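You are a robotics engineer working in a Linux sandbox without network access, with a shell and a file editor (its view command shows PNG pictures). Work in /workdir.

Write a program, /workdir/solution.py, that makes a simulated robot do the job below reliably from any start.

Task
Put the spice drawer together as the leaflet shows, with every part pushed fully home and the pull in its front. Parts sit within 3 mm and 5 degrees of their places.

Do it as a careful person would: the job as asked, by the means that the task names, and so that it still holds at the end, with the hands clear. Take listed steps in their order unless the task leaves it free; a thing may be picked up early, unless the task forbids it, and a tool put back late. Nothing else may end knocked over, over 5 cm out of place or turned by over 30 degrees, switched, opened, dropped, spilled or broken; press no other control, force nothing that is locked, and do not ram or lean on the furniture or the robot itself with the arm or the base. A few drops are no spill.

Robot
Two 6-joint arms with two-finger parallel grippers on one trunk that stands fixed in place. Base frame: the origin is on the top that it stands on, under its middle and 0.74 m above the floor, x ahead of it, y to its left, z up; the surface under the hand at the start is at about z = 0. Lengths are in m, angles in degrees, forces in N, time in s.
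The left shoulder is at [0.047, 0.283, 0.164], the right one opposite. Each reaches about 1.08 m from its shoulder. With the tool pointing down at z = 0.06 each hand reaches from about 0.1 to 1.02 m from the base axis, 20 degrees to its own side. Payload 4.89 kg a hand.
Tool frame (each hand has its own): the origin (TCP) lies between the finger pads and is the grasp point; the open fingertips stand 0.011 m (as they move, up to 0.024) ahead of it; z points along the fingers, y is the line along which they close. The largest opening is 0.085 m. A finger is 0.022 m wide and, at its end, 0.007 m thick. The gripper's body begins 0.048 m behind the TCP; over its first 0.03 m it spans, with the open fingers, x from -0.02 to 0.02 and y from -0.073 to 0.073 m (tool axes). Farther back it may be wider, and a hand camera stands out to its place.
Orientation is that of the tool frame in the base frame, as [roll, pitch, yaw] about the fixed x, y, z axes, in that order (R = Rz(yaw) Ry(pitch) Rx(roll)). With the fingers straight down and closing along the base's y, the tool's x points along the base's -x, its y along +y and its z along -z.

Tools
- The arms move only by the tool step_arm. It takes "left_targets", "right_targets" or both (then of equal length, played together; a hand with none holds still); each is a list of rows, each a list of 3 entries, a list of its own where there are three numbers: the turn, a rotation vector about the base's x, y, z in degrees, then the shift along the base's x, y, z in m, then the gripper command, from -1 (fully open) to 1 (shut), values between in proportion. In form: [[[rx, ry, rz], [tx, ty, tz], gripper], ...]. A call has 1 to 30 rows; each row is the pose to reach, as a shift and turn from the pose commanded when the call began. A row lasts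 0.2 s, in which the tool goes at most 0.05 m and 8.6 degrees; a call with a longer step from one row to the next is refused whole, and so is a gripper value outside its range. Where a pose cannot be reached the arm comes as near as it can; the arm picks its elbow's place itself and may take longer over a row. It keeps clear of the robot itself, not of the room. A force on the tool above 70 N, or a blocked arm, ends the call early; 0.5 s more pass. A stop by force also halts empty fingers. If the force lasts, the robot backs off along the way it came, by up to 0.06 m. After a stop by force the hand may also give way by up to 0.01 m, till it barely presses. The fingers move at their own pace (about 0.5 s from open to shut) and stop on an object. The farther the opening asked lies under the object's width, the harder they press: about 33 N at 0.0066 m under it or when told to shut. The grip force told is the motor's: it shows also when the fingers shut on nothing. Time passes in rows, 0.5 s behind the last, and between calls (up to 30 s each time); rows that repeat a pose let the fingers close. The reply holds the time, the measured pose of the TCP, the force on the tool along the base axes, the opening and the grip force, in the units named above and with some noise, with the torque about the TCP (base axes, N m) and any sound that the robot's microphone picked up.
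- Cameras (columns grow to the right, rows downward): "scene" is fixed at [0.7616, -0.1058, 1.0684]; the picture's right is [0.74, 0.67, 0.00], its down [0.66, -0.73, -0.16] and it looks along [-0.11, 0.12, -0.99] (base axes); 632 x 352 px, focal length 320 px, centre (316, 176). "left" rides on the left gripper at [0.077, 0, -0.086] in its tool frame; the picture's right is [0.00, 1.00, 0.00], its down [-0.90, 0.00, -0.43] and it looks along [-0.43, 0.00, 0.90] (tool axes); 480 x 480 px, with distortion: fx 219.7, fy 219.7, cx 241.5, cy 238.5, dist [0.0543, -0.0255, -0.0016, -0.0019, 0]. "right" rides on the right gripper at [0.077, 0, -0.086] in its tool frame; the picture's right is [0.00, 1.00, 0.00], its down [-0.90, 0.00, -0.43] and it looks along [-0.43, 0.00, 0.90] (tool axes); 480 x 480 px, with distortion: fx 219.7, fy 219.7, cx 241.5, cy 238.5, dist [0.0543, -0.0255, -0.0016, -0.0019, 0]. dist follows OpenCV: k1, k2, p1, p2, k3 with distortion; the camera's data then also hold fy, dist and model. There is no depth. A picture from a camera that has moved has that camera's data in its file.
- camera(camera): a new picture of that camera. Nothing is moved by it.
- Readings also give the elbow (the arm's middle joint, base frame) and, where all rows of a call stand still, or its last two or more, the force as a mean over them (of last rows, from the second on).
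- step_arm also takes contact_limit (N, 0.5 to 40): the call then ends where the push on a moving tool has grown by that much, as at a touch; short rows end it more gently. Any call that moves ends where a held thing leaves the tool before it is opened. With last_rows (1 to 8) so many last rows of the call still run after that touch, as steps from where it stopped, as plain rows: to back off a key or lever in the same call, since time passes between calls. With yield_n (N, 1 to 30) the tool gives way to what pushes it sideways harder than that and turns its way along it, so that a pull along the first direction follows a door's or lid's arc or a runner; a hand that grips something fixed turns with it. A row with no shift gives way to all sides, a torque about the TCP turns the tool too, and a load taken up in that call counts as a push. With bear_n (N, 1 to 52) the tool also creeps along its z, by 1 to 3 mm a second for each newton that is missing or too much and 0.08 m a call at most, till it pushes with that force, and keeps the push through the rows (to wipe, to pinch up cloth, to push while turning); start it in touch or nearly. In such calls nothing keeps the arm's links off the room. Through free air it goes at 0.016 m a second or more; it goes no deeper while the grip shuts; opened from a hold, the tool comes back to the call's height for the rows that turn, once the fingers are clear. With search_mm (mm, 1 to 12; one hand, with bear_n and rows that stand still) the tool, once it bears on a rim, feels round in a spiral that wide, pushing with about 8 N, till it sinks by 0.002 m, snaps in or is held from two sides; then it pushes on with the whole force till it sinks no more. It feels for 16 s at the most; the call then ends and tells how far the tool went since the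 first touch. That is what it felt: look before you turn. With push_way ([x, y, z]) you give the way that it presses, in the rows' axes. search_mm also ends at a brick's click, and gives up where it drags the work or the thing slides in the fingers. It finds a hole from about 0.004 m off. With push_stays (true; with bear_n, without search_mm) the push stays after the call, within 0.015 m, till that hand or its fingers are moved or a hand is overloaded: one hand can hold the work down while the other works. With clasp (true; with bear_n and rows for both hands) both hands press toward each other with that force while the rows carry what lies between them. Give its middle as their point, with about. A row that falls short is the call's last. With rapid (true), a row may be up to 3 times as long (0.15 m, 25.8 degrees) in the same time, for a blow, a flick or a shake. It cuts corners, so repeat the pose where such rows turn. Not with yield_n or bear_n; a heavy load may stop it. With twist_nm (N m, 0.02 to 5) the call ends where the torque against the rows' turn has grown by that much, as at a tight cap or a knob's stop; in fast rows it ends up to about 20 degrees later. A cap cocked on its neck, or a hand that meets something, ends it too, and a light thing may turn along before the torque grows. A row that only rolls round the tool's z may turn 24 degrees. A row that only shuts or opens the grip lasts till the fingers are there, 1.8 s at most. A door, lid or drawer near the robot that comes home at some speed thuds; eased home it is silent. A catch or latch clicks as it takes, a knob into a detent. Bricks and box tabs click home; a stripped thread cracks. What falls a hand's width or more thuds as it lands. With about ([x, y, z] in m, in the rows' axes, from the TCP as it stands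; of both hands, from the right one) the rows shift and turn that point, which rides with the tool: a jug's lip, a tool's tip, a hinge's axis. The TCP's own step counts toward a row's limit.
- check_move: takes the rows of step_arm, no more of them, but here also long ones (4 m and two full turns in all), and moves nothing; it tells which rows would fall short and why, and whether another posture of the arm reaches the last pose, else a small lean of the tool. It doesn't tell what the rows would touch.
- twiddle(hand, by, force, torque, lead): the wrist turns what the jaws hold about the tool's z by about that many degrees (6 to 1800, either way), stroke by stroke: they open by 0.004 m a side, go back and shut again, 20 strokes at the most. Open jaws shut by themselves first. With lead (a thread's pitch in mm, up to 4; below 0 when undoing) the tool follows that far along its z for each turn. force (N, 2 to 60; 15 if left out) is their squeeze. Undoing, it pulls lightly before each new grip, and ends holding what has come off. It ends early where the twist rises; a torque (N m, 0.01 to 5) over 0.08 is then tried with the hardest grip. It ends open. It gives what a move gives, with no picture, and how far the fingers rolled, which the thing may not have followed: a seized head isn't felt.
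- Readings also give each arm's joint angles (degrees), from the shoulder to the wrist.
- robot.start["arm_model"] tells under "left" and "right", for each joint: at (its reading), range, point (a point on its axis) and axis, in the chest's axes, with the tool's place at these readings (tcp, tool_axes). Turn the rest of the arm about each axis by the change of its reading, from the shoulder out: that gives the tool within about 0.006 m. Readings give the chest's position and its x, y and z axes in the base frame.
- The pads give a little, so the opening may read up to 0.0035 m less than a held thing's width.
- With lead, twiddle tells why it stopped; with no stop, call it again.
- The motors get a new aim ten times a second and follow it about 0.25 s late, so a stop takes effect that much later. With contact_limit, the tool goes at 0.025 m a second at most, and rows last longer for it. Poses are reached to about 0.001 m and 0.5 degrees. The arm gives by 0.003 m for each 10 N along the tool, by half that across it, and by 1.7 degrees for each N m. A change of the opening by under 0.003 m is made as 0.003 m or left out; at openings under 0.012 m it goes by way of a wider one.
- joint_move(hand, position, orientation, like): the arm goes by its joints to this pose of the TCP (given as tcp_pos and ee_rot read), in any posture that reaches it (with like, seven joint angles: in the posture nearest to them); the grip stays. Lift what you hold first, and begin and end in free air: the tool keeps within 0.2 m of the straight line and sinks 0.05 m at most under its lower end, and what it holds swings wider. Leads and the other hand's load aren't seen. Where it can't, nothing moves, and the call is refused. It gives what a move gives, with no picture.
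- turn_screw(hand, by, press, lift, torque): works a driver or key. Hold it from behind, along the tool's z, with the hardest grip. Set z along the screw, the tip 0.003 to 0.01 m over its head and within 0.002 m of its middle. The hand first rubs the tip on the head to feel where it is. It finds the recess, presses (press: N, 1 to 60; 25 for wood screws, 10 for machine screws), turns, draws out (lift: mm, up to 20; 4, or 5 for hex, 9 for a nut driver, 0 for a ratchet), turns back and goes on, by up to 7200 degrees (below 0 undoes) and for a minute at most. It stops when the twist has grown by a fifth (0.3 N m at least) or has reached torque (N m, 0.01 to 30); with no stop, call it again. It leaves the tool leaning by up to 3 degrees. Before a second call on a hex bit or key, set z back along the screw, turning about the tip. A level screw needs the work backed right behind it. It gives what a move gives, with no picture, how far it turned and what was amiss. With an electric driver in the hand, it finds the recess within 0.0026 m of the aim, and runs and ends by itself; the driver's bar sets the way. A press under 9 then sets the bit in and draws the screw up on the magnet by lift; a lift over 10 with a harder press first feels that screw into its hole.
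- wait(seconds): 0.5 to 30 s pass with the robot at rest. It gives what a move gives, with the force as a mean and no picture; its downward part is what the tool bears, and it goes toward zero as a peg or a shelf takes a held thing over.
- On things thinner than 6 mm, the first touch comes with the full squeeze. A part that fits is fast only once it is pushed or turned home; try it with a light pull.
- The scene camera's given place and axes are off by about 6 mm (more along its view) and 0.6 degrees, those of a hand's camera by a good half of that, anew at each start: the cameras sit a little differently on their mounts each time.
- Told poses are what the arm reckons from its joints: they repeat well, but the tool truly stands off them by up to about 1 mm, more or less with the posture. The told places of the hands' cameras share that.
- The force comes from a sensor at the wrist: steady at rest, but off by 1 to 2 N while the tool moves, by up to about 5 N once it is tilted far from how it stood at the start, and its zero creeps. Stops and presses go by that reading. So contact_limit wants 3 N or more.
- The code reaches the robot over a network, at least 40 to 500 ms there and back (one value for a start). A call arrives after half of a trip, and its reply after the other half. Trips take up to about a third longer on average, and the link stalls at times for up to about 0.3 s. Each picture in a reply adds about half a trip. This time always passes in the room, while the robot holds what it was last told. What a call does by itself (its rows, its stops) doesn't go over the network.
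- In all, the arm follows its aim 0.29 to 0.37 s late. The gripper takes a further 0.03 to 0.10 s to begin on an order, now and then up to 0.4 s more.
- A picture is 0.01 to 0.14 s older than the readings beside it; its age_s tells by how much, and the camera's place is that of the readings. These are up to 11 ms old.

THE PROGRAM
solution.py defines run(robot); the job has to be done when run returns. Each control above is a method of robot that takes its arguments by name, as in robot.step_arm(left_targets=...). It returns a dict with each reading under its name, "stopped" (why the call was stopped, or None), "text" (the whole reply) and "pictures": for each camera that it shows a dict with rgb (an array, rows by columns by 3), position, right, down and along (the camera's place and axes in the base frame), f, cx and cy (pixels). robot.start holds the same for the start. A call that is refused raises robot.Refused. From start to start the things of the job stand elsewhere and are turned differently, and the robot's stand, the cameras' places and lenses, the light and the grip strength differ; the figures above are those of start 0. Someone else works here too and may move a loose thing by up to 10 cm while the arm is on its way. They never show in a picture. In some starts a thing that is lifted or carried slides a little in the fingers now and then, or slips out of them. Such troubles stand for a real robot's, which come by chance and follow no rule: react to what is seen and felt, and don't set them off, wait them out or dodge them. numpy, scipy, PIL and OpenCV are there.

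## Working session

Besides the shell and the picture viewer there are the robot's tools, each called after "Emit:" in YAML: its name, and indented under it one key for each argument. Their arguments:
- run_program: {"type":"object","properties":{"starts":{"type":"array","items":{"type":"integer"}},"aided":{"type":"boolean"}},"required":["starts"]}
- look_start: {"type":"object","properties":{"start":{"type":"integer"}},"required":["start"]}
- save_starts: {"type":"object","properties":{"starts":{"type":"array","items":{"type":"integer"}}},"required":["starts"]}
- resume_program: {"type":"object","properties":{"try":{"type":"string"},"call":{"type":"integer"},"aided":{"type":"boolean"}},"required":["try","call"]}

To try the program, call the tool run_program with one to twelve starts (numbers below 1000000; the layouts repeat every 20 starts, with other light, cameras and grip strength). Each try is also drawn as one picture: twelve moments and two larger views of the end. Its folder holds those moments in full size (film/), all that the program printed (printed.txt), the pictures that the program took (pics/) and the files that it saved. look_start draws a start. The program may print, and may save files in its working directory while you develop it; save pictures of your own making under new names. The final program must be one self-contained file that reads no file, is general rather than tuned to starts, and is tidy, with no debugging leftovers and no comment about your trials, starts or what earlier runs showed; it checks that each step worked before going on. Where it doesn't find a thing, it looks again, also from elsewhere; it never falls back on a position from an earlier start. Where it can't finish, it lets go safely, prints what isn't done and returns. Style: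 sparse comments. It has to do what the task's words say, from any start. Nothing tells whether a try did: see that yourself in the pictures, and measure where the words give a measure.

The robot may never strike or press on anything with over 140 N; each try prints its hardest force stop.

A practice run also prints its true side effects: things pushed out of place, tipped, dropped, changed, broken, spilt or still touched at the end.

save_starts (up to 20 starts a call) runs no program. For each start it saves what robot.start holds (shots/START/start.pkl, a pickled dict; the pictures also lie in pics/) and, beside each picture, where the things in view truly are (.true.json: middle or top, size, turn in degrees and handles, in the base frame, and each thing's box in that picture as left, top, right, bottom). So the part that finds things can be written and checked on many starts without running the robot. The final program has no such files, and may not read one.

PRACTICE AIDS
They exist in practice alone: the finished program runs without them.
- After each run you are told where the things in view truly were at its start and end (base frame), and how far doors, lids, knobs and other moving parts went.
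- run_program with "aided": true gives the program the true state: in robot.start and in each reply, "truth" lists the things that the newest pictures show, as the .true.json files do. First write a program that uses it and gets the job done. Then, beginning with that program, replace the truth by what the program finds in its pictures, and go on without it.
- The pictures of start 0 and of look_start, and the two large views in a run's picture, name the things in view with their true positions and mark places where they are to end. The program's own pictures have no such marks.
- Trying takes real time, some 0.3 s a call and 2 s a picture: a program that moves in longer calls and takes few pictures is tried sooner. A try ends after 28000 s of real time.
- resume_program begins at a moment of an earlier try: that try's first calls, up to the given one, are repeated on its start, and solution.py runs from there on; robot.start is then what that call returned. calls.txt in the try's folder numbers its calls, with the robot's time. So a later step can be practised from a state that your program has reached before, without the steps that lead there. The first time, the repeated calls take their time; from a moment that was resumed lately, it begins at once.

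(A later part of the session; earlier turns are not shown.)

```bash
cd /workdir; cat src/c2_search.py src/d_arm.py
```

```text
# ---------------------------------------------------------------- searching

RESTING = (1.5, 1.5, 0.2, 0.1, 0.1, 1.5)
FALLEN = (1.5, 1.5, 1.5, 2, 2, 1.5)
STEADY = (1, 1, 1, 0.1, 0.1, 0.1)
HELD = (0.4, 0.4, 0.4, 0.3, 0.3, 0.3)
SLID = (1.5, 0.4, 1.5, 0.3, 1.5, 0.3)
ROCKING = (0, 0, 0, 0.7, 0, 0)


def grid(counts):
    return np.array(list(product(*(range(-n, n + 1) for n in counts))), float)


def scan(views, wanted, parts, link, span, step, frame=np.eye(4), blur=3.0):
    """Tries a grid of moves of the link about a frame on it, leaves it where the edges agree best and returns that score."""
    samples, of_camera = [], link in views[0].chain
    for view in views:
        points, ways, to_camera = [], [], np.eye(4)
        for part, i, *_ in view.edges(wanted, parts):
            if not of_camera:
                chain = part.chain(view)
                to_camera = inv(view.pose()) @ chain_pose(chain[:chain.index(link) + 1]) @ frame
            T = inv(view.pose() @ to_camera) @ part.pose(view)
            points.append(apply(T, part.shape.points[i]))
            ways.append(part.shape.ways[i] @ T[:3, :3].T)
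        if points:
            every = 1 + sum(map(len, points)) // 140
            samples.append((view, to_camera, np.vstack(points)[::every], np.vstack(ways)[::every], every))
    if not samples:
        return 0.0
    step = np.repeat(step, 3)
    moves, around = grid(np.round(span / step).astype(int)) * step, grid(np.sign(span).astype(int))
    for blur in (blur, 0.6 * blur, 0.35 * blur):
        score = 0
        for view, to_camera, points, ways, every in samples:
            T = to_camera @ pose(moves[:, :3], moves[:, 3:])
            score = score + every * np.exp(-0.5 * (view.edge_gap(apply(T, points), apply(T, points + ways)) / blur) ** 2).sum(1)
        best, step = moves[np.argsort(-score)[:12]], step * 0.4
        moves = (best[:, None] + around * step).reshape(-1, 6)
    move = frame @ pose(best[0, :3], best[0, 3:]) @ inv(frame)
    link.T = link.T @ (inv(move) if of_camera else move)
    return score.max() / sum(every * len(points) for _, _, points, _, every in samples)


def edge_field(views, parts, low, high, z, scale):
    """Edges of all views laid onto a level plane, as doubled directions; those that truly lie in the plane add up."""
    x, y = np.meshgrid(np.arange(low[0], high[0], scale), np.arange(low[1], high[1], scale))
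    points = np.dstack([x, y, np.full(x.shape, z)])
    field, total = 0, 1e-6
    for view in views:
        q = apply(inv(view.pose()), points)
        uv = view.pixels(q).astype(np.float32)
        coarse = points[2::4, 2::4] - (0, 0, 2)
        clear = view.clear(coarse.reshape(-1, 3), parts).reshape(coarse.shape[:2]).astype(np.float32)
        weight = view.inside(uv) * cv2.resize(clear, x.shape[::-1]) / np.maximum(norm(q), 250) ** 2
        flat = cv2.GaussianBlur(cv2.remap(view.ycc, uv[..., 0], uv[..., 1], cv2.INTER_LINEAR), (0, 0), 0.5)
        dx, dy = (cv2.Sobel(flat, cv2.CV_32F, *d, scale=0.125) for d in ((1, 0), (0, 1)))
        tensor = np.dstack([(dx * dx - dy * dy).sum(2), 2 * (dx * dy).sum(2)])
        field = field + tensor * (weight / ((dx * dx + dy * dy).sum(2) + 40))[..., None]
        total = total + weight
    return (field / total[..., None]).astype(np.float32)


def candidates(views, parts, shape, rest, low, high, scale=2.0, count=4):
    """The likeliest places, but for a half turn, of a shape that rests as given with its middle between two corners."""
    points, ways, height = shape.outline(rest)
    radius = int(norm(points[:, :2]).max() / scale) + 2
    low, high = low - radius * scale, high + radius * scale
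    field = edge_field(views, parts, low, high, height, scale)
    doubled = 2 * np.arctan2(ways[:, 0], -ways[:, 1])
    yaws = np.arange(0, 180, np.clip(130 / radius, 1.5, 10))
    scores = []
    for yaw in yaws:
        template = np.zeros((2 * radius + 1, 2 * radius + 1, 2), np.float32)
        u, v = np.round(apply(at(yaw=yaw), points)[:, :2] / scale + radius).astype(int).T
        np.add.at(template, (v, u), np.c_[np.cos(doubled + np.radians(2 * yaw)), np.sin(doubled + np.radians(2 * yaw))] / len(points))
        scores.append(cv2.matchTemplate(field, template, cv2.TM_CCORR))
    score, best = np.max(scores, 0), np.argmax(scores, 0)
    found = []
    for _ in range(count):
        v, u = np.unravel_index(score.argmax(), score.shape)
        found.append(at(*(low + scale * (radius + np.array([u, v]))), 0, yaws[best[v, u]]))
        score[max(v - 5, 0):v + 6, max(u - 5, 0):u + 6] = -1
    return found


def level_frame(part):
    return inv(part.pose()) @ at(*part.middle, yaw_of(part.pose()))


def can_lie(shape, T, others):
    """Whether the shape would neither be inside another there nor hang in the air."""
    inside = any(other.shape.holds(apply(inv(other.pose()) @ T, shape.core)).mean() > 0.3 for other in others)
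    borne = any(other.shape.holds(apply(inv(other.pose()) @ T, shape.points), -8).any() for other in others)
    return not inside and (borne or apply(T, shape.corners)[:, 2].min() < RAIL_TOP + 12)


def tints(views, points, others):
    """Per view, the colour ratios at the points; not a number where they can't be seen."""
    found = np.full((len(views), len(points), 2), np.nan)
    for tint, view in zip(found, views):
        uv = view.pixels(apply(inv(view.pose()), points))
        seen = view.inside(uv) & view.clear(points, others)
        u, v = np.round(uv[seen]).astype(int).T
        tint[seen] = np.diff(np.log(view.rgb[v, u] + 10.0))
    return found


def likeness(views, part, others):
    """A factor that marks a pose down where the part's own colour does not show."""
    if part.tint is None:
        return 1.0
    core = apply(part.pose(), part.shape.core)
    alike = norm(tints(views, core, others) - part.tint) < 0.2
    return min(0.6 + 0.8 * alike.sum() / (np.isfinite(tints(views, core, [])[..., 0]).sum() + 1), 1.0)


def patch_of_colour(views, part, others, board, stands):
    """The place on the board where most of the part's colour shows that neither another part nor a stand accounts for."""
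    x, y = np.meshgrid(*(np.arange(-half, half, 4.0) for half in BOARD.high[:2]))
    points = apply(board.T, np.c_[x.ravel(), y.ravel(), np.full(x.size, BOARD_TOP + 6)])
    off = norm(tints(views, points, others) - part.tint)
    share = ((off < 0.2).sum(0) / (np.isfinite(off).sum(0) + 1)) ** 2
    share *= cKDTree(np.vstack(stands + [apply(board.T, BOARD.points)])[:, :2]).query(points[:, :2])[0] > 7
    return points[cv2.GaussianBlur(share.reshape(x.shape), (0, 0), norm(part.shape.high - part.shape.middle) / 12).argmax(), :2]


def best_views(views, point, count=4):
    seeing = [v for v in views if v.inside(v.pixels(apply(inv(v.pose()), point)), 20) and v.clear(point[None], [])[0]]
    return sorted(seeing, key=lambda v: norm(v.pose()[:3, 3] - point))[:count]


def trial(views, part, parts, play, reaches=(4, 3, 2, 1.5)):
    """Fits the part alone and tells how well it then explains the views, from 0 to 1."""
    tools = {link: link.T for view in views for link in view.tools.values()}
    share, count = fit(views, [part], parts, {part: part.play(play), **dict.fromkeys(tools, STEADY)}, reaches)[part]
    for link in tools:
        link.T = tools[link]
    return share * count / (count + 20)


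def track(views, part, parts, span, plays, frame, middle=np.eye(4)):
    """Fits the part where it is expected and where a scan about a frame on it leads; the latter has to be clearly better."""
    expected = part.T
    scan(views, [part], parts, part, (0, 1, 0, 0, 0, 0), (2.5, 2.5), frame)
    near = trial(views, part, parts, plays[0], (2.5, 1.5, 1.5)), part.T
    part.T = expected @ frame @ middle @ inv(frame)
    scan(views, [part], parts, part, span, (2.5, 2.5), frame)
    wide = trial(views, part, parts, plays[1], (2.5, 1.5, 1.5)), part.T
    part.T = wide[1] if wide[0] > near[0] + 0.07 else near[1]


def dado_contrast(views, others, T):
    """How clearly the open end of the dado shows if the back lies at T; a faint contrast is assumed for what can't be seen."""
    found = [8.0]
    for view, (x, z) in product(views, ((3, 51.8), (5.1, 47))):
        spots = apply(T, [(x, y, z) for y in (-8, 8, -3, -1.5, 0, 1.5, 3)])
        uv, eye = view.pixels(apply(inv(view.pose()), spots)), apply(inv(T), view.pose()[:3, 3]) - (x, 0, z)
        if view.inside(uv).all() and view.clear(spots, others).all() and eye[2 * (x < 4)] > 0.25 * norm(eye):
            colours = np.array([cv2.getRectSubPix(view.ycc, (1, 1), tuple(p))[0, 0] for p in uv])
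            found.append(norm(colours[2:] - colours[:2].mean(0)).max() - norm(colours[0] - colours[1]))
    return np.mean(found)


def face_the_dado(views, part, others):
    """The back's outline is the same four ways round; turns it to where its dado shows, in doubt the least from how it stood."""
    before = part.T if part.stand is None else part.stand
    poses = part.T @ at(*BACK.middle) @ pose(turn=180 * np.eye(4, 3, -1)) @ at(*-BACK.middle)
    part.T = max(poses, key=lambda T: dado_contrast(views, others, T) - 0.03 * norm(turn_of(T @ inv(before))))


def about_the_head(found, rests):
    """The pull's outline tells where its head is far better than which way it points."""
    head = apply(found, PULL_HEAD)
    poses = [at(yaw=yaw) @ rest for rest in rests for yaw in range(0, 360, 20) if abs(apply(rest, PULL_HEAD)[2] - head[2]) < 6]
    return [at(*(head - apply(T, PULL_HEAD))[:2]) @ T for T in poses]


def search(views, part, others, rests, low, high, askew=False):
    """Puts the part where it explains the views best, and tells how sure that is, from 0 to 1."""
    def ranked(poses, turn):
        tries = []
        for part.T in poses:
            near = best_views(views, part.middle)
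            if near and can_lie(part.shape, part.T, others):
                score = scan(near, [part], parts, part, (3, 3, 0, 0, 0, turn), (3, turn), level_frame(part))
                tries.append((score * likeness(near, part, others), part.T, near))
        return sorted(tries, key=lambda t: -t[0])
    results, parts = [], others + [part]
    tries = ranked([place @ at(yaw=half) @ rest for rest in rests
                    for place, half in product(candidates(views, others, part.shape, rest, low, high), (0, 180))], 2)
    if part.shape is PULL:
        tries = ranked([T for _, found, _ in tries[:5] for T in about_the_head(found, rests)], 7)
    for _, T, near in tries[:12 if askew else 6]:
        part.T = T
        results.append((trial(near, part, parts, RESTING) * likeness(near, part, others), part.T))
        if askew and max(r[0] for r in results) < 0.8:
            part.T = T
            for span in ((3, 3, 9, 20, 20, 0), (6, 6, 6, 4, 4, 4)):
                scan(near, [part], parts, part, span, (3, 4), level_frame(part))
            results.append((trial(near, part, parts, FALLEN) * likeness(near, part, others) - 0.04, part.T))
    sure, part.T = max((r for r in results if can_lie(part.shape, r[1], others)), key=lambda r: r[0], default=(0.0, part.T))
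    if part.shape is BACK:
        face_the_dado(best_views(views, part.middle, 8), part, others)
    return sure


def paper_only(picture):
    """The picture with all that is bright and colourless in white, print included, and the rest in black."""
    rgb = np.asarray(picture["rgb"], np.float32)
    paper = (rgb.min(2) > 0.62 * np.percentile(rgb, 99)) & (rgb.min(2) > 0.8 * rgb.max(2))
    mask = cv2.morphologyEx(paper.astype(np.uint8), cv2.MORPH_CLOSE, np.ones((7, 7)))
    return dict(picture, rgb=np.dstack([200 * cv2.morphologyEx(mask, cv2.MORPH_OPEN, np.ones((5, 5)))] * 3))


# ---------------------------------------------------------------- arms

DOWN = pose(turn=(0, 180, 0))
CLEAR_Z, LOW_Z = 150.0, 85.0


class Trouble(Exception):
    """A step did not work out."""


def hand(x=0.0, y=0.0, z=0.0, heading=0.0, lean=0.0):
    """A tool pose with the fingers down, the camera behind it as seen along the heading."""
    return at(x, y, z, heading) @ pose(turn=(lean, 0, 0)) @ DOWN


def from_angles(position, angles):
    T = pose(position)
    T[:3, :3] = Rotation.from_euler("xyz", angles, degrees=True).as_matrix()
    return T


def angles_of(T):
    return Rotation.from_matrix(T[:3, :3]).as_euler("xyz", degrees=True)


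def snap(T):
    """The arm takes its aims in whole millimetres and half degrees."""
    return from_angles(np.round(T[:3, 3]), np.round(2 * angles_of(T)) / 2)


def distance(A, B):
    return norm(A[:3, 3] - B[:3, 3]) + norm(turn_of(A @ inv(B)))


def between(A, B, pace, swing):
    shift, turn = B[:3, 3] - A[:3, 3], turn_of(B @ inv(A))
    n = max(1, int(np.ceil(max(norm(shift) / pace, norm(turn) / swing) - 1e-6)))
    shares = np.arange(1, n + 1)[:, None] / n
    return list(pose(A[:3, 3] + shares * shift, shares * turn) @ pose(turn=turn_of(A)))


class Arm:
    def __init__(self, rig, name):
        self.rig, self.name = rig, name
        self.side = 1 if name == "left" else -1
        self.command = -1.0
        self.aim = self.pose
        self.adrift = self.blocked = False
        self.held, self.held_width = None, 0.0
        self.foot = 1000 * (np.array(rig.state["arm_model"][name]["point"][0]) + rig.state["chest position"])
        self.error, self.parking = np.eye(4), hand(330, 240 * self.side, 640)
        self.mount = inv(self.pose) @ camera_pose(rig.state["pictures"][name])
        self.seat = Link(np.eye(4))

    def read(self, key):
        return self.rig.state[f"{self.name}_{key}"]

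    @property
    def pose(self):
        return from_angles(1000 * np.array(self.read("tcp_pos")), self.read("ee_rot"))

    @property
    def width(self):
        return 1000 * self.read("gripper_width")

    @property
    def force(self):
        return np.array(self.read("contact_force"))

    @property
    def torque(self):
        return np.array(self.read("wrist_torque"))

    @property
    def other(self):
        return self.rig.arms[self.side > 0]

    def azimuth(self, wrist):
        way = wrist[:2] - self.foot[:2]
        return np.degrees(np.arctan2(way[1], way[0]) + self.side * np.arcsin(min(134 / norm(way), 1)))

    def posture(self, T):
        """At this tool pose: how far the arm is stretched, how far its last joint is turned, and its links as capsules."""
        wrist = apply(T, (0, 0, -242))
        ahead, across, up = at(yaw=self.azimuth(wrist))[:3, :3].T
        out, back = self.side * across, np.cross(across, T[:3, 2])
        back /= norm(back)
        shoulder, knuckle = self.foot - 138 * out, wrist + 100 * back
        stretch = norm(knuckle - shoulder)
        lift = np.arctan2((knuckle - shoulder) @ ahead, knuckle[2] - shoulder[2])
        lift -= np.arccos(np.clip((425 ** 2 + stretch ** 2 - 392 ** 2) / (2 * 425 * stretch), -1, 1))
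        elbow = shoulder + 425 * (np.sin(lift) * ahead + np.cos(lift) * up)
        links = [(shoulder + 100 * out, shoulder - 20 * out, 60), (shoulder, elbow, 50), (elbow + 131 * out, knuckle + 127 * out, 40),
                 (knuckle + 140 * out, knuckle, 40), (knuckle + 22 * back, wrist, 40), (wrist, apply(T, (0, 0, -70)), 40),
                 (*apply(T, [(0, 0, -110), (75, 0, -110)]), 30)]
        return stretch, np.degrees(np.arctan2(back @ T[:3, 1], back @ T[:3, 0])), links

    def twist(self, T):
        return self.posture(T)[1]

    def strain(self, T, obstacle, beside=None):
        """How much of a safe distance the arm lacks at T, to the obstacle's points and to the other arm at the pose beside it.

        It is very large where the arm can't get to T from above."""
        lacks = [0.0]
        for stretch, twist, links in map(self.posture, (self.above(T), T)):
            if not 170 < stretch < 805 or abs(twist) > 168 or T[2, 2] > -0.55:
                return 500.0
            lacks += [radius + 9 - obstacle.query(np.linspace(a, b, 40))[0].min() for a, b, radius in links]
        if beside is not None:
            for (a, b, r), (c, d, s) in product(links[2:], self.other.posture(beside)[2][2:]):
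                lacks.append(2 * (r + s + 30 - cdist(np.linspace(a, b, 20), np.linspace(c, d, 20)).min()))
        return max(lacks)

    def rows(self, poses):
        return {self.name + "_targets": [[turn_of(T @ inv(self.aim)).tolist(), ((T - self.aim)[:3, 3] / 1000).tolist(), self.command] for T in poses]}

    def play(self, poses, **options):
        """Runs the poses as rows; tells why they were stopped, if they were."""
        base = self.aim
        self.rig.state = self.rig.robot.step_arm(**self.rows(poses), **options)
        stopped, fell_short = self.rig.state["stopped"], "out of reach" in self.rig.state["text"]
        self.aim, self.blocked = poses[-1], fell_short
        if stopped or fell_short:
            path = [T for a, b in zip([base] + poses, poses) for T in between(a, b, 0.2, 0.2)]
            self.aim = min(path, key=lambda T: distance(T, self.pose))
            self.other.aim = self.other.pose
            self.adrift = self.other.adrift = True
        if distance(self.aim, self.pose) > (2.2 if stopped or fell_short else 15) and (stopped or norm(self.force) < 10):
            self.aim = self.pose
        for arm in self.rig.arms:
            if arm.held and arm.width < 0.5 * arm.held_width:
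                arm.held.known = False
                raise Trouble(f"the {arm.let_go().name} slipped out of the fingers")
        if fell_short:
            raise Trouble(f"the {self.name} arm can't reach where it should")
        return stopped

    def go(self, *targets, pace=40.0, rest=0, **options):
        stops = [self.aim] + [snap(T) for T in targets]
        poses = [T for a, b in zip(stops, stops[1:]) for T in between(a, b, pace, 8.0)] + stops[-1:] * rest
        for k in range(0, len(poses), 30):
            stopped = self.play(poses[k:k + 30], **options)
            if stopped:
                return stopped

    def shift(self, shift, **options):
        return self.go(pose(shift) @ self.aim, **options)

    def above(self, T):
        rise = max(CLEAR_Z - T[2, 3], 0)
        drawn_back = T @ at(z=rise / min(T[2, 2], -0.5))
        return drawn_back if self.posture(drawn_back)[0] < 790 else at(z=rise) @ T

    def reset_aim(self):
        """After a stop the robot's aim is only roughly known; a move by the joints sets it anew."""
        T = snap(self.pose)
        self.rig.state = self.rig.robot.joint_move(hand=self.name, position=(T[:3, 3] / 1000).tolist(),
                                                   orientation=angles_of(T).tolist(), like=self.read("joint angles"))
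        self.aim, self.adrift = T, False

    def route(self, start, T):
        """Backs off clear of the work, goes across, turning the way that the wrist allows, and comes in to T."""
        up, over = self.above(start), self.above(T)
        middle, twists = (up + over)[:3, 3] / 2, (self.twist(up), self.twist(over))
        return [up] + [hand(*middle, np.mean(twists) + self.azimuth(middle))] * int(np.ptp(twists) > 110) + [over, T]

    def travel(self, T, opening=None, rest=3):
        stops = self.route(self.aim, T)
        if self.adrift or opening is not None and self.aim[2, 3] < LOW_Z:
            self.go(stops[0])
        elif distance(self.aim, T) < 12:
            stops = [T]
        if self.adrift:
            self.reset_aim()
        if opening is not None:
            self.command = 1 - 2 * opening / 85
        if T[2, 3] < LOW_Z:
            stopped = self.go(*stops[:-1]) or self.go(T, pace=10, rest=rest, contact_limit=15)
        else:
            stopped = self.go(*stops, rest=rest)
        if stopped or distance(self.pose, T) > 6:
            raise Trouble(f"the {self.name} hand did not get where it should")

    def set_opening(self, width):
        self.command = 1 - 2 * width / 85
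        self.play([self.aim])

    def grip(self, part, width):
        self.set_opening(0)
        if abs(self.width - width) > 3.5:
            if self.width > 2:
                self.set_opening(min(self.width + 16, 85))
            raise Trouble(f"the fingers did not close on the {part.name}")
        self.held, self.held_width = part, width
        part.attach(self)

    def let_go(self):
        part, self.held = self.held, None
        part.attach(None)
        return part


class Rig:
    def __init__(self, robot):
        self.robot, self.state = robot, robot.start
        self.arms = [Arm(self, "left"), Arm(self, "right")]

    def views(self, *cameras, pictures=None):
        """Views from the given hands' cameras; None stands for the scene camera."""
        tools = {arm: Link(arm.pose, arm.pose) for arm in self.arms}
        hands = {arm: hand_shape(round(arm.width)) for arm in self.arms}
        views = []
        for arm in cameras:
            name = arm.name if arm else "scene"
            picture = (pictures or self.robot.camera(camera=name)["pictures"])[name]
            if arm:
                tools[arm].T = tools[arm].anchor = camera_pose(picture) @ inv(arm.mount)
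            views.append(View(picture, arm, tools, hands))
        return views
```

```bash
cd /workdir; cat src/e_scene.py src/f_handle.py
```

```text
# ---------------------------------------------------------------- keeping track of the parts

SEATED = (0.5, 0.8, 0.1, 0.2, 0.1, 0.8)


def recognised(met, parts, least):
    share, count = np.array([met[part] for part in parts]).T
    return count.sum() > 25 and share @ count / count.sum() > least and (share[count > 60] > least - 0.2).all()


def midway(a, b):
    """The level frame between two points whose y points to the first."""
    return at(*(a + b) / 2, np.degrees(np.arctan2(*(a - b)[1::-1])) - 90)


def ways_to_lie(shape):
    if shape in (SLAT, PULL):
        turns = [(0, 0, 0)] + [(0, -18, 0), (0, 41, 0), (0, 90, 0)] * (shape is PULL)
    else:
        turns = np.outer((0, 90, -90, 45, -45), np.eye(3)[(shape.high - shape.low).argmax()])
    return [shape.resting(turn) for turn in turns]


class Bench:
    """Where the board, the leaflet and the parts are, and the looking that finds it out."""

    def __init__(self, robot):
        self.rig = Rig(robot)
        self.arms = self.rig.arms
        self.board, self.leaflet = Part("board", BOARD), Part("leaflet", LEAFLET)
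        self.front = Part("front", FRONT, 18)
        self.sides = {s: Part(f"{name} side", SIDES[s], 10, at(-5, s * SIDE_Y)) for s, name in ((1, "right"), (-1, "left"))}
        self.slats = [Part(f"{name} slat", SLAT, 48, at(-9 - (k + 0.5) * SLAT_WIDTH, 0, SLAT_Z))
                      for k, name in enumerate(("first", "second", "third"))]
        self.back = Part("back", BACK, 10, at(BACK_DADO - 5))
        self.long = Part("long divider", LONG, 6, at(CROSS_DADO - 5, 0, FLOOR_Z, 90))
        self.short = Part("short divider", SHORT, 6, at(CROSS_DADO - 5, 0, FLOOR_Z))
        self.pull = Part("pull", PULL, 26, at(16.5, 0, HOLE_Z - 0.9))
        self.parts = [self.front, *self.sides.values(), *self.slats, self.back, self.long, self.short, self.pull]
        self.easel = None

    @property
    def known(self):
        return [part for part in self.parts if part.known]

    @property
    def loose(self):
        """The parts outside the drawer, and its front, the largest first."""
        return sorted((part for part in self.parts if part.parent is None), key=lambda part: -norm(part.shape.high - part.shape.low))

    @property
    def drawer(self):
        return [self.front] + [part for part in self.parts if part.parent is self.front]

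    @property
    def stands(self):
        return [apply(part.stand, STANDS[part.shape]) for part in self.parts[1:] if part.stand is not None]

    def across(self, x, z):
        """The frame midway between like points of the two sides."""
        return midway(*(apply(side.pose(), (x, 0, z)) for side in self.sides.values()))

    def spread(self, x):
        """How far each side stands out from its place, this far behind the front."""
        return {s: s * apply(side.T, (x, 0, 0))[1] - SIDE_Y for s, side in self.sides.items()}

    def place_of(self, part):
        """Where a part between the sides belongs as these stand now."""
        if part is self.long:
            return midway(apply(self.back.pose(), (1, 0, FLOOR_Z)), apply(self.front.T, (-5.1, 0, FLOOR_Z)))
        return self.across(part.home[0, 3] + 5, part.home[2, 3])

    def is_home(self, part, tolerance):
        off = inv(part.home) @ part.T
        askew = np.degrees(np.arccos(min(off[0, 0], 1))) if part is self.pull else norm(turn_of(off))
        miss = apply(off, part.shape.middle) - part.shape.middle
        return abs(miss[2]) < 1.5 and norm(miss) < tolerance and askew < 4.5

    def park(self, arm):
        if distance(arm.aim, arm.parking) > 5:
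            arm.travel(arm.parking, rest=0)

    def easiest(self, arm, poses, beside=None):
        """The first of the poses that keeps the arm clear of the leaflet and the other arm, else the one that comes nearest to it."""
        return min(poses, key=lambda T: arm.strain(T, self.easel, beside))

    def watch(self, arm, x, y, aside, z, lean):
        """Takes a hand where its camera sees the work, leaning in from its own side."""
        s = arm.side
        poses = [self.front.T @ at(x + 30, y, z + 15 * k, 3 * k * s) @ hand(-30 - 25 * k, (aside + 10 * k) * s, 0, 0, -lean * s) for k in range(8)]
        arm.travel(self.easiest(arm, poses, arm.other.pose), 0)

    def calibrate(self):
        """Finds where each hand's camera sits from how it sees the finger pads."""
        for arm in self.arms:
            pads = Part("pads", pads_shape(arm.width))
            pads.parent = arm
            bare = View(self.rig.state["pictures"][arm.name], arm, {arm: Link(arm.pose)}, {})
            scan([bare], [pads], [pads], arm.seat, (12, 12, 15, 0, 0, 0), (3, 1), arm.mount, blur=4)
            fit([bare], [pads], [pads], {arm.seat: (3, 3, 3, 0.1, 0.1, 0.1)})

    def find_leaflet(self, papers, span, step):
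        scan(papers, [self.leaflet], [self.leaflet], self.leaflet, span, step, blur=5)
        self.easel = cKDTree(apply(self.leaflet.T, EASEL))

    def survey(self, attempt):
        """Finds the board, the leaflet and the parts, and with them how the hands' cameras are turned."""
        for arm in self.arms:
            arm.travel(hand(520 + 20 * attempt, 220 * arm.side, 480, (15 * attempt - 135) * arm.side))
        views = self.rig.views(*self.arms)
        papers = [View(paper_only(view.picture), view.arm, view.tools, view.hands) for view in views]
        place = candidates(views, [], BOARD, np.eye(4), np.array([200, -400]), np.array([900, 400]), 8.0, 1)[0]
        self.board.T = place @ at(yaw=180 * (place[0, 0] < 0))
        self.leaflet.T = self.board.T @ at(-340)
        self.find_leaflet(papers, (84, 204, 0, 0, 0, 28), (12, 4))

        views += self.tour(0)
        scan(views, [self.board], [self.board], self.board, (15, 15, 0, 0, 0, 3), (3, 1), blur=4)
        free = {self.board: (5, 5, 0.3, 0.05, 0.05, 1)}
        free.update({arm.seat: (0.05, 0.05, 0.05, 0.5, 0.5, 0.5) for arm in self.arms})
        free.update({view.tools[view.arm]: STEADY for view in views})
        met = fit(views, [self.board], [self.board], free, (6, 5, 4, 4, 2.5, 2.5, 1.5, 1.5))
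        self.board.known = recognised(met, [self.board], 0.5)
        if not self.board.known:
            raise Trouble("the kit's board was not found")
        self.find_leaflet(papers, (16, 16, 0, 0, 0, 3), (4, 1))
        corners = apply(self.board.T, BOARD.corners)[:, :2]
        for part in self.loose:
            laid_out = at(z=RAIL_TOP if part.shape is SLAT else BOARD_TOP) @ part.shape.resting((0, 0, 0))
            part.known = search(views, part, self.known, [laid_out], corners.min(0), corners.max(0)) > 0.6
        free.update({part: part.play(RESTING) for part in self.known})
        fit(views, self.known + [self.board], self.known + [self.board], free, (2.5, 1.5, 1.5))
        for part in self.known:
            colours = tints(best_views(views, part.middle), apply(part.T, part.shape.core), [])
            part.stand, part.tint = part.T, np.nanmedian(colours, (0, 1))

    def tour(self, x):
        """Views of the whole board from along a line on it; a hand leans where its arm would else touch the leaflet."""
        views = []
        for arm in self.arms:
            s = arm.side
            self.park(arm.other)
            for T in (hand(0, 250 * s, 175, 90 * s), hand(-10, 250 * s, 175), hand(10, 70 * s, 150, 0, -30 * s), hand(0, 130 * s, 175, -90 * s)):
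                leaning = [self.board.T @ pose((x, 290 * s, 0), (lean * s, 0, 0)) @ at(y=-290 * s) @ T for lean in (0, 10, 20)]
                T = self.easiest(arm, leaning)
                if arm.strain(T, self.easel) < 12:
                    arm.travel(T)
                    views += self.rig.views(arm)
        return views

    def seek(self, wanted):
        """Looks over the board again, and searches on and around it for what is no longer where it was."""
        views = []
        for x, least in ((0, 0.7), (80, 0.62), (-50, 0.55)):
            views += self.tour(x)
            for part in self.loose:
                near = best_views(views, part.middle)
                if part.known and near:
                    scan(near, [part], self.known, part, (6, 6, 0, 0, 0, 4), (3, 2), level_frame(part))
                    part.known = trial(near, part, self.known, RESTING) > 0.55
            for part in self.loose:
                if not part.known:
                    part.known = self.hunt(views, part) > least
            if wanted.known and self.front.known:
                return
        raise Trouble(f"the {wanted.name if self.front.known else 'front'} can't be found")

    def hunt(self, views, part):
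        """Searches for a part however it lies, first where its colour shows; tells how sure the find is."""
        corners = apply(self.board.T, BOARD.corners)[:, :2]
        others = [other for other in self.known + [self.board] if other.parent is not part]
        rests = [at(z=z) @ rest for z in (BOARD_TOP, RAIL_TOP + 2, 0, 61) for rest in ways_to_lie(part.shape)]
        rests += [at(z=BOARD_TOP + FLOOR_Z + CROSSING)] * (part is self.short)
        regions, finds = [(corners.min(0) - 100, corners.max(0) + 100)], []
        if part.tint is not None:
            patch, reach = patch_of_colour(views, part, others, self.board, self.stands), 16 + 0.2 * np.ptp(part.shape.corners, axis=0).max()
            regions.insert(0, (patch - reach, patch + reach))
        for low, high in regions:
            finds.append((search(views, part, others, rests, low, high, askew=True), part.T))
            if finds[-1][0] > 0.75:
                break
        sure, part.T = max(finds, key=lambda find: find[0])
        return sure

    def refine(self, views, wanted, reaches=(4, 3, 2, 1.5, 1.5)):
        free = {link: STEADY for link in views[0].tools.values()}
        for part in wanted:
            free[part] = part.play(RESTING if part.parent is None else SEATED if part.parent is self.front else HELD)
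        met = fit(views, wanted, self.known, free, reaches)
        for view in views:
            view.arm.error = view.tools[view.arm].T @ inv(view.arm.pose)
        return met

    def align(self, views, wanted):
        """Roughly takes out of each view how far its hand stands off its told pose."""
        for view in views:
            scan([view], wanted, self.known, view.tools[view.arm], (3, 3, 1.5, 0, 0, 0), (1.5, 1), view.arm.mount)

    def look_at_loose(self, arm, part):
        views = self.rig.views(arm)
        track(views, part, self.known, (15, 15, 0, 0, 0, 10), (RESTING, RESTING), level_frame(part))
        part.known = recognised(self.refine(views, [part]), [part], 0.55)
        if not part.known:
            raise Trouble(f"the {part.name} is no longer where it was")

    def track_held(self, views, part):
        if part.shape is SLAT:
            track(views, part, self.known, (10, 1, 3, 8, 15, 0), np.add((HELD, SLID), ROCKING), inv(part.T) @ at(z=part.grasp[2, 3] - 3))
        else:
            track(views, part, self.known, (10, 1, 15, 0, 20, 0), (HELD, SLID), inv(part.T) @ at(z=8), at(z=10))

    def check_hold(self, met, part):
        slide = part.T @ part.grasp
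        if not recognised(met, [part], 0.5):
            part.T = inv(part.grasp)
        elif abs(slide[0, 3]) < 9 and -4 < slide[2, 3] < 3 + 0.3 * part.shape.high[2] and (np.abs(turn_of(slide)[:2]) < (6, 12)).all():
            return
        raise Trouble(f"the {part.name} has slid in the fingers")

    def look_at_drawer(self, new=None, span=None, hidden=False):
        """Both hands look at the drawer and at what one of them holds; tells whether a newly set part is within a span of its place."""
        views = self.rig.views(*self.arms)
        self.front.T = at(*self.front.T[:2, 3], BOARD_TOP, yaw_of(self.front.T))
        for part in self.drawer[1:]:
            place = part.home if part in self.sides.values() else part.T
            part.T = at(*place[:2, 3], part.home[2, 3], yaw_of(part.T))
        held, old = [arm.held for arm in self.arms if arm.held and not hidden], [part for part in self.drawer if part is not new]
        expected, pivot = self.front.T, at(-60 * (len(self.drawer) > 1))
        if scan(views, old, self.known, self.front, (18, 12, 0, 0, 0, 6), (3, 1.5), pivot) < 0.55:
            self.front.T = expected
            scan(views, old, self.known, self.front, (48, 36, 0, 0, 0, 14), (4, 2), pivot, blur=4)
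        self.align(views, old)
        self.refine(views, old, (6, 5, 4, 2.5))
        for part in old[3:9]:
            off = inv(self.place_of(part)) @ part.pose()
            part.T = inv(self.front.T) @ self.place_of(part) @ at(*np.clip(off[:2, 3], -1, 1), 0, np.clip(yaw_of(off), -0.4, 0.4))
        for part in held:
            self.track_held(views, part)
        if new:
            plays = (HELD, SLID) if span[2] else (SEATED, np.where(span, 1.5, SEATED))
            track(views, new, self.known, span, plays, at(*new.shape.middle), at(z=0.75 * span[2]))
        met = self.refine(views, self.drawer + held, (3, 2, 1.5, 1.5))
        if not recognised(met, old[:3], 0.55):
            raise Trouble("the drawer is not as it was")
        for part in held:
            self.check_hold(met, part)
        return new and recognised(met, [new], 0.45)


# ---------------------------------------------------------------- taking parts and putting them down

ENGAGED = 8.0


def turns_alike(shape):
    """Turns that leave a part looking the same."""
    return [(0, 0, 0)] + [(0, 0, 180)] * (shape in (SLAT, LONG, SHORT)) + [(15, 0, 0), (-15, 0, 0)] * (shape is PULL)


def has_room(T, opening, points, margin=1.5):
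    return not hand_shape(opening).holds(apply(inv(T), points), -margin).any()


class Handler(Bench):
    def grasps(self, part, arm):
        """Poses of the tool on the part from which it can be set in, the best first."""
        across = -90 * arm.side
        if part is self.pull:
            return [pose((13, 0, 0), (0, pitch, 0)) @ hand(z=fingertip(26) - depth) for pitch, depth in ((0, 7), (-10, 4))]
        if part is self.short:
            return [hand(0, y * arm.side, 32, across) for y in (22, -22)]
        if part in self.sides.values():
            return [hand(x, 0, 42) for x in (-43, -60)]
        z = {FRONT: 48, BACK: 40, LONG: 32, SLAT: fingertip(48) - 2}[part.shape]
        return [hand(0, y, z, -90 if part is self.long else across) for y in (0, 16, -16) + (30, -30) * (part is not self.long)]

    def edge_holds(self, part, grasp):
        """Holds across the height of a board that lies flat; they leave the grasp free for the other hand."""
        if part.shape in (SLAT, PULL):
            return []
        height, ends = part.shape.high[2], apply(inv(grasp), part.shape.corners)[:, 0]
        spots = [*np.arange(ends.max() - 13, 55, -25), *np.arange(ends.min() + 13, -55, 25)]
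        return [grasp @ pose((x, 0, grasp[2, 3] - height / 2), (face, 0, 0)) @ at(z=part.thickness / 2 - fingertip(height), yaw=spin)
                for x, face, spin in product(spots, (90, -90), (0, 180))]

    def letting_go(self, part, grasp):
        """The tool's pose at the drawer when the part is let go."""
        return self.front.T @ (at(SIDE_END + 15, 0, SLAT_Z) if part.shape is SLAT else part.home) @ grasp

    def bracing(self, arm, part, grasp):
        """The pose in which the shut fingers keep the drawer from sliding away as the other hand pushes the part in."""
        x, out = (9, 1) if part.shape is SLAT else (SIDE_END + 5, -1)
        poses = [self.front.T @ pose((x + out * gap, 0, z), (0, out * lean, 0)) @ pose(turn=(-aside * arm.side, 0, 0))
                 @ hand(z=fingertip(0), heading=-90 * arm.side)
                 for (gap, z, lean), aside in product(((9, 10, 20), (10.5, 14, 12), (12, 22, 6), (13, 25, 1)), (0, 10, 20))]
        return self.easiest(arm, poses, self.letting_go(part, grasp))

    def fitting_strain(self, arm, part, grasp):
        T = self.letting_go(part, grasp)
        strain = arm.strain(T, self.easel)
        if part.shape in (SLAT, PULL):
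            strain += arm.other.strain(self.bracing(arm.other, part, grasp), self.easel, T)
        return strain

    def off_the_floor(self, T, width):
        """The tool pose drawn back till the fingertips clear what the parts lie on."""
        tips = apply(T, box((-11, 11), (-width / 2 - 7, width / 2 + 7), (fingertip(width),)))
        floor = BOARD_TOP * BOARD.holds(apply(inv(self.board.T), tips) * (1, 1, 0) + (0, 0, 1), -12)
        return T @ at(z=max(*(floor + 0.9 - tips[:, 2]), 0) / T[2, 2])

    def around(self, part):
        """Points on all that a hand or the part may run into."""
        return np.vstack([apply(other.pose(), other.shape.points) for other in self.known if other is not part] + [self.easel.data] + self.stands)

    def choose(self, part):
        """The easiest way to take the part: an arm, its hold, the grip's width and spare opening, and the other hand's grasp if it takes over."""
        around, options = self.around(part), []
        for fitter in self.arms:
            for rank, grasp in enumerate(self.grasps(part, fitter)):
                ways = [(fitter, grasp, part.thickness)] + [(fitter.other, hold, part.shape.high[2]) for hold in self.edge_holds(part, grasp)]
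                fitting = 30 * self.fitting_strain(fitter, part, grasp) + 150 * rank
                for (arm, hold, width), turn in product(ways, turns_alike(part.shape)):
                    place = part.T @ pose(turn=turn)
                    if (place @ hold)[2, 2] > -0.6:
                        continue
                    T = self.off_the_floor(place @ hold, width)
                    if any(norm(T[:3, 3] - miss) < 9 for miss in part.misses) or not all(has_room(T, width + gap, around, -0.8) for gap in (0, 9)):
                        continue
                    spare = 24 if has_room(T, width + 24, around) else 9
                    tight = not all(has_room(T, width + gap, around) for gap in (0, 9))
                    aside = arm.side * apply(inv(self.board.T), part.middle)[1]
                    cost = fitting + 30 * arm.strain(T, self.easel) + abs(turn[0]) + 0.3 * (abs(arm.twist(T)) - aside) + 600 * T[2, 2]
                    cost += 300 * (arm is not fitter) - 10 * spare + 2000 * tight
                    options.append((cost, place, arm, inv(place) @ T, width, spare, None if arm is fitter else grasp))
        if not options:
            self.shove(part)
            raise Trouble(f"the {part.name} lay so that it could not be taken")
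        _, part.T, *way = min(options, key=lambda option: option[0])
        return way

    def shoves(self, part):
        """Ways to move the part toward free room with the shut fingertips, the best first: from behind it, else by pressing on it."""
        def crowding(shift):
            swept = sum(part.shape.holds(apply(inv(pose(k * shift) @ part.T), around), -1).sum() for k in np.linspace(0.1, 1, 10))
            beyond = np.abs(apply(inv(self.board.T), part.middle + shift)[:2]) - BOARD.high[:2] + 40
            return swept + 100 * np.exp(-tall.query(points + shift)[0] / 25).mean() + max(*beyond, 0)
        around, points = self.around(part), apply(part.T, part.shape.points)
        tall, top = cKDTree(around[around[:, 2] > RAIL_TOP + 5]), points[:, 2].max()
        shifts = sorted((apply(at(yaw=yaw), (way, 0, 0)) for yaw in range(0, 360, 15) for way in (30, 60)), key=crowding)
        for shift, z, heading in product(shifts[:12], (top - 4.5, points[:, 2].min() + 3), (90, -90, 0, 180)):
            way = at(*part.middle[:2], z, np.degrees(np.arctan2(shift[1], shift[0])))
            x, y, above = apply(inv(way), points).T
            behind = x[(np.abs(y) < 12) & (above > 1.5)]
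            T = self.off_the_floor(way @ hand(min(behind, default=0) - 16, 0, fingertip(0), heading), 0)
            push = shift * (1 + 7 / norm(shift))
            if len(behind) and has_room(T, 0, points) and all(has_room(pose(k * push) @ T, 0, around) for k in np.linspace(0, 1, 5)):
                yield T, push, False
        reach = 0.6 * (points[norm(points - part.middle).argmax()] - part.middle)
        for k, heading in product((0, 0.5, -0.5, 1, -1), range(0, 360, 30)):
            T = hand(*(part.middle + k * reach)[:2], top + fingertip(0), heading)
            if has_room(T, 0, around):
                yield T, shifts[0], True

    def shove(self, part):
        for (T, shift, pressing), arm in product(self.shoves(part), self.arms):
            if arm.strain(T, self.easel) < 15:
                self.park(arm.other)
                arm.travel(at(z=55) @ T, 0)
                part.known, part.misses = False, []
                touched = arm.go(at(z=10) @ T, at(z=-15 * pressing) @ T, pace=4, contact_limit=4)
                if touched or not pressing:
                    arm.shift(shift, pace=5, contact_limit=12, **{"bear_n": 5} if touched else {})
                arm.aim, arm.adrift = arm.pose, True
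                return

    def pick(self, part):
        arm, part.grasp, width, spare, final = self.choose(part)
        self.park(arm.other)
        arm.travel(part.T @ part.grasp @ at(z=-55), width + spare)
        self.look_at_loose(arm, part)
        T = inv(arm.error) @ part.T @ part.grasp
        arm.go(T @ at(z=-45))
        part.misses.append(T[:3, 3])
        if arm.go(T, pace=5, rest=1, contact_limit=6):
            if norm(arm.pose[:3, 3] - T[:3, 3]) > 3:
                raise Trouble(f"the fingers met something beside the {part.name}")
            arm.go(arm.pose @ at(z=-1))
        arm.grip(part, width)
        part.source, part.misses = arm.pose @ part.T, []
        self.withdraw(arm)
        if final is not None:
            self.hand_over(part, final)

    def depth(self, part):
        """How far a slat is in the grooves, or the pull in its hole."""
        T = inv(self.front.T) @ part.pose()
        x, y, z = apply(T, part.shape.middle)
        if part.shape is SLAT and x < 0 and abs(y) < 10 and z < 12 and abs(T[1, 1]) > 0.98:
            return x + SLAT_WIDTH / 2 - SIDE_END
        return 28 - x if part is self.pull and norm((x - 16, y, z - HOLE_Z)) < 20 else -np.inf

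    def withdraw(self, arm):
        """Lifts what the hand holds; a slat or the pull is first drawn out of the drawer."""
        out = self.depth(arm.held) + 12
        if out > 0:
            arm.shift((out if arm.held is self.pull else -out) * self.front.T[:3, 0], pace=5, contact_limit=20)
        arm.shift((0, 0, 16), pace=8)

    def meeting(self, part, grasp):
        """A pose in the air at which one hand can hold the part and the other can get to the grasp."""
        def strain(T):
            gives, takes = T @ part.grasp, T @ grasp
            strains = [taker.strain(takes @ at(z=z), self.easel, gives) + giver.strain(gives @ at(z=z), self.easel) for z in (-130, 0)]
            return max(strains) + 0.02 * (abs(taker.twist(takes)) + abs(giver.twist(gives)))
        giver, taker = part.parent, part.parent.other
        offers = [self.board.T @ hand(*place, heading, lean) @ inv(grasp)
                  for *place, heading, lean in product((0, 100), (160, -160, 0), (200, 300), range(0, 360, 30), (45, -45))]
        for T in sorted(offers, key=strain)[:20]:
            comes = giver.route(giver.aim, T @ part.grasp)
            takes = taker.route(taker.aim, T @ grasp @ at(z=-130)) + [T @ grasp]
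            leaves = [comes[-1] @ at(z=-100)] + giver.route(comes[-1] @ at(z=-100), giver.parking)
            reply = self.rig.robot.check_move(**giver.rows(comes + comes[-1:] * len(takes) + leaves),
                                              **taker.rows([taker.aim] * len(comes) + takes + takes[-1:] * len(leaves)))
            if "fall short" not in reply["text"]:
                return T
        raise Trouble(f"the hands can't meet with the {part.name}")

    def hand_over(self, part, grasp):
        """Turns a board that was taken up flat toward the other hand, which takes it in the grasp."""
        giver, taker = part.parent, part.parent.other
        offer = self.meeting(part, grasp)
        giver.travel(offer @ part.grasp, rest=0)
        taker.travel(offer @ grasp @ at(z=-130), part.thickness + 24, rest=0)
        try:
            taker.go(offer @ grasp @ at(z=-55), rest=3)
            views = self.rig.views(*self.arms)
            self.track_held(views, part)
            self.align(views, [part])
            self.check_hold(self.refine(views, [part]), part)
            if taker.go(inv(taker.error) @ part.pose() @ grasp, pace=5, rest=1, contact_limit=6):
                raise Trouble(f"the {part.name} could not be handed over")
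            taker.grip(part, part.thickness)
        except Trouble:
            taker.go(offer @ grasp @ at(z=-130), pace=15)
            raise
        giver.held, part.T, part.grasp = None, inv(grasp), grasp
        giver.set_opening(giver.held_width + 20)
        giver.go(giver.aim @ at(z=-100), pace=15)

    def put_down(self, arm):
        """Takes what the hand holds back to its stand, feeling for the gap between the blocks, or else to where it came from."""
        part, T = arm.held, arm.error @ arm.pose
        if self.depth(part) < ENGAGED:
            self.withdraw(arm)
            arm.shift((0, 0, max(130 - arm.aim[2, 3], 0)), pace=15)
            self.park(arm.other)
            places = [place @ pose(turn=turn) for place in (part.stand, part.source) if place is not None for turn in turns_alike(part.shape)]
            T = min(places @ inv(part.T), key=lambda T: max(arm.strain(T, self.easel), 15))
            arm.travel(at(z=50) @ T, rest=0)
            for y in (0, 2, -2, 0):
                arm.go(at(z=max(arm.aim[2, 3] - T[2, 3], 0) + 4) @ T @ at(y=y))
                arm.go(at(z=-1) @ T @ at(y=y), pace=4, rest=1, contact_limit=4)
                if arm.pose[2, 3] < T[2, 3] + 5:
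                    break
        place = T @ part.T
        arm.let_go().T = place
        for gap in (3.5, 12):
            arm.set_opening(arm.held_width + gap)
```

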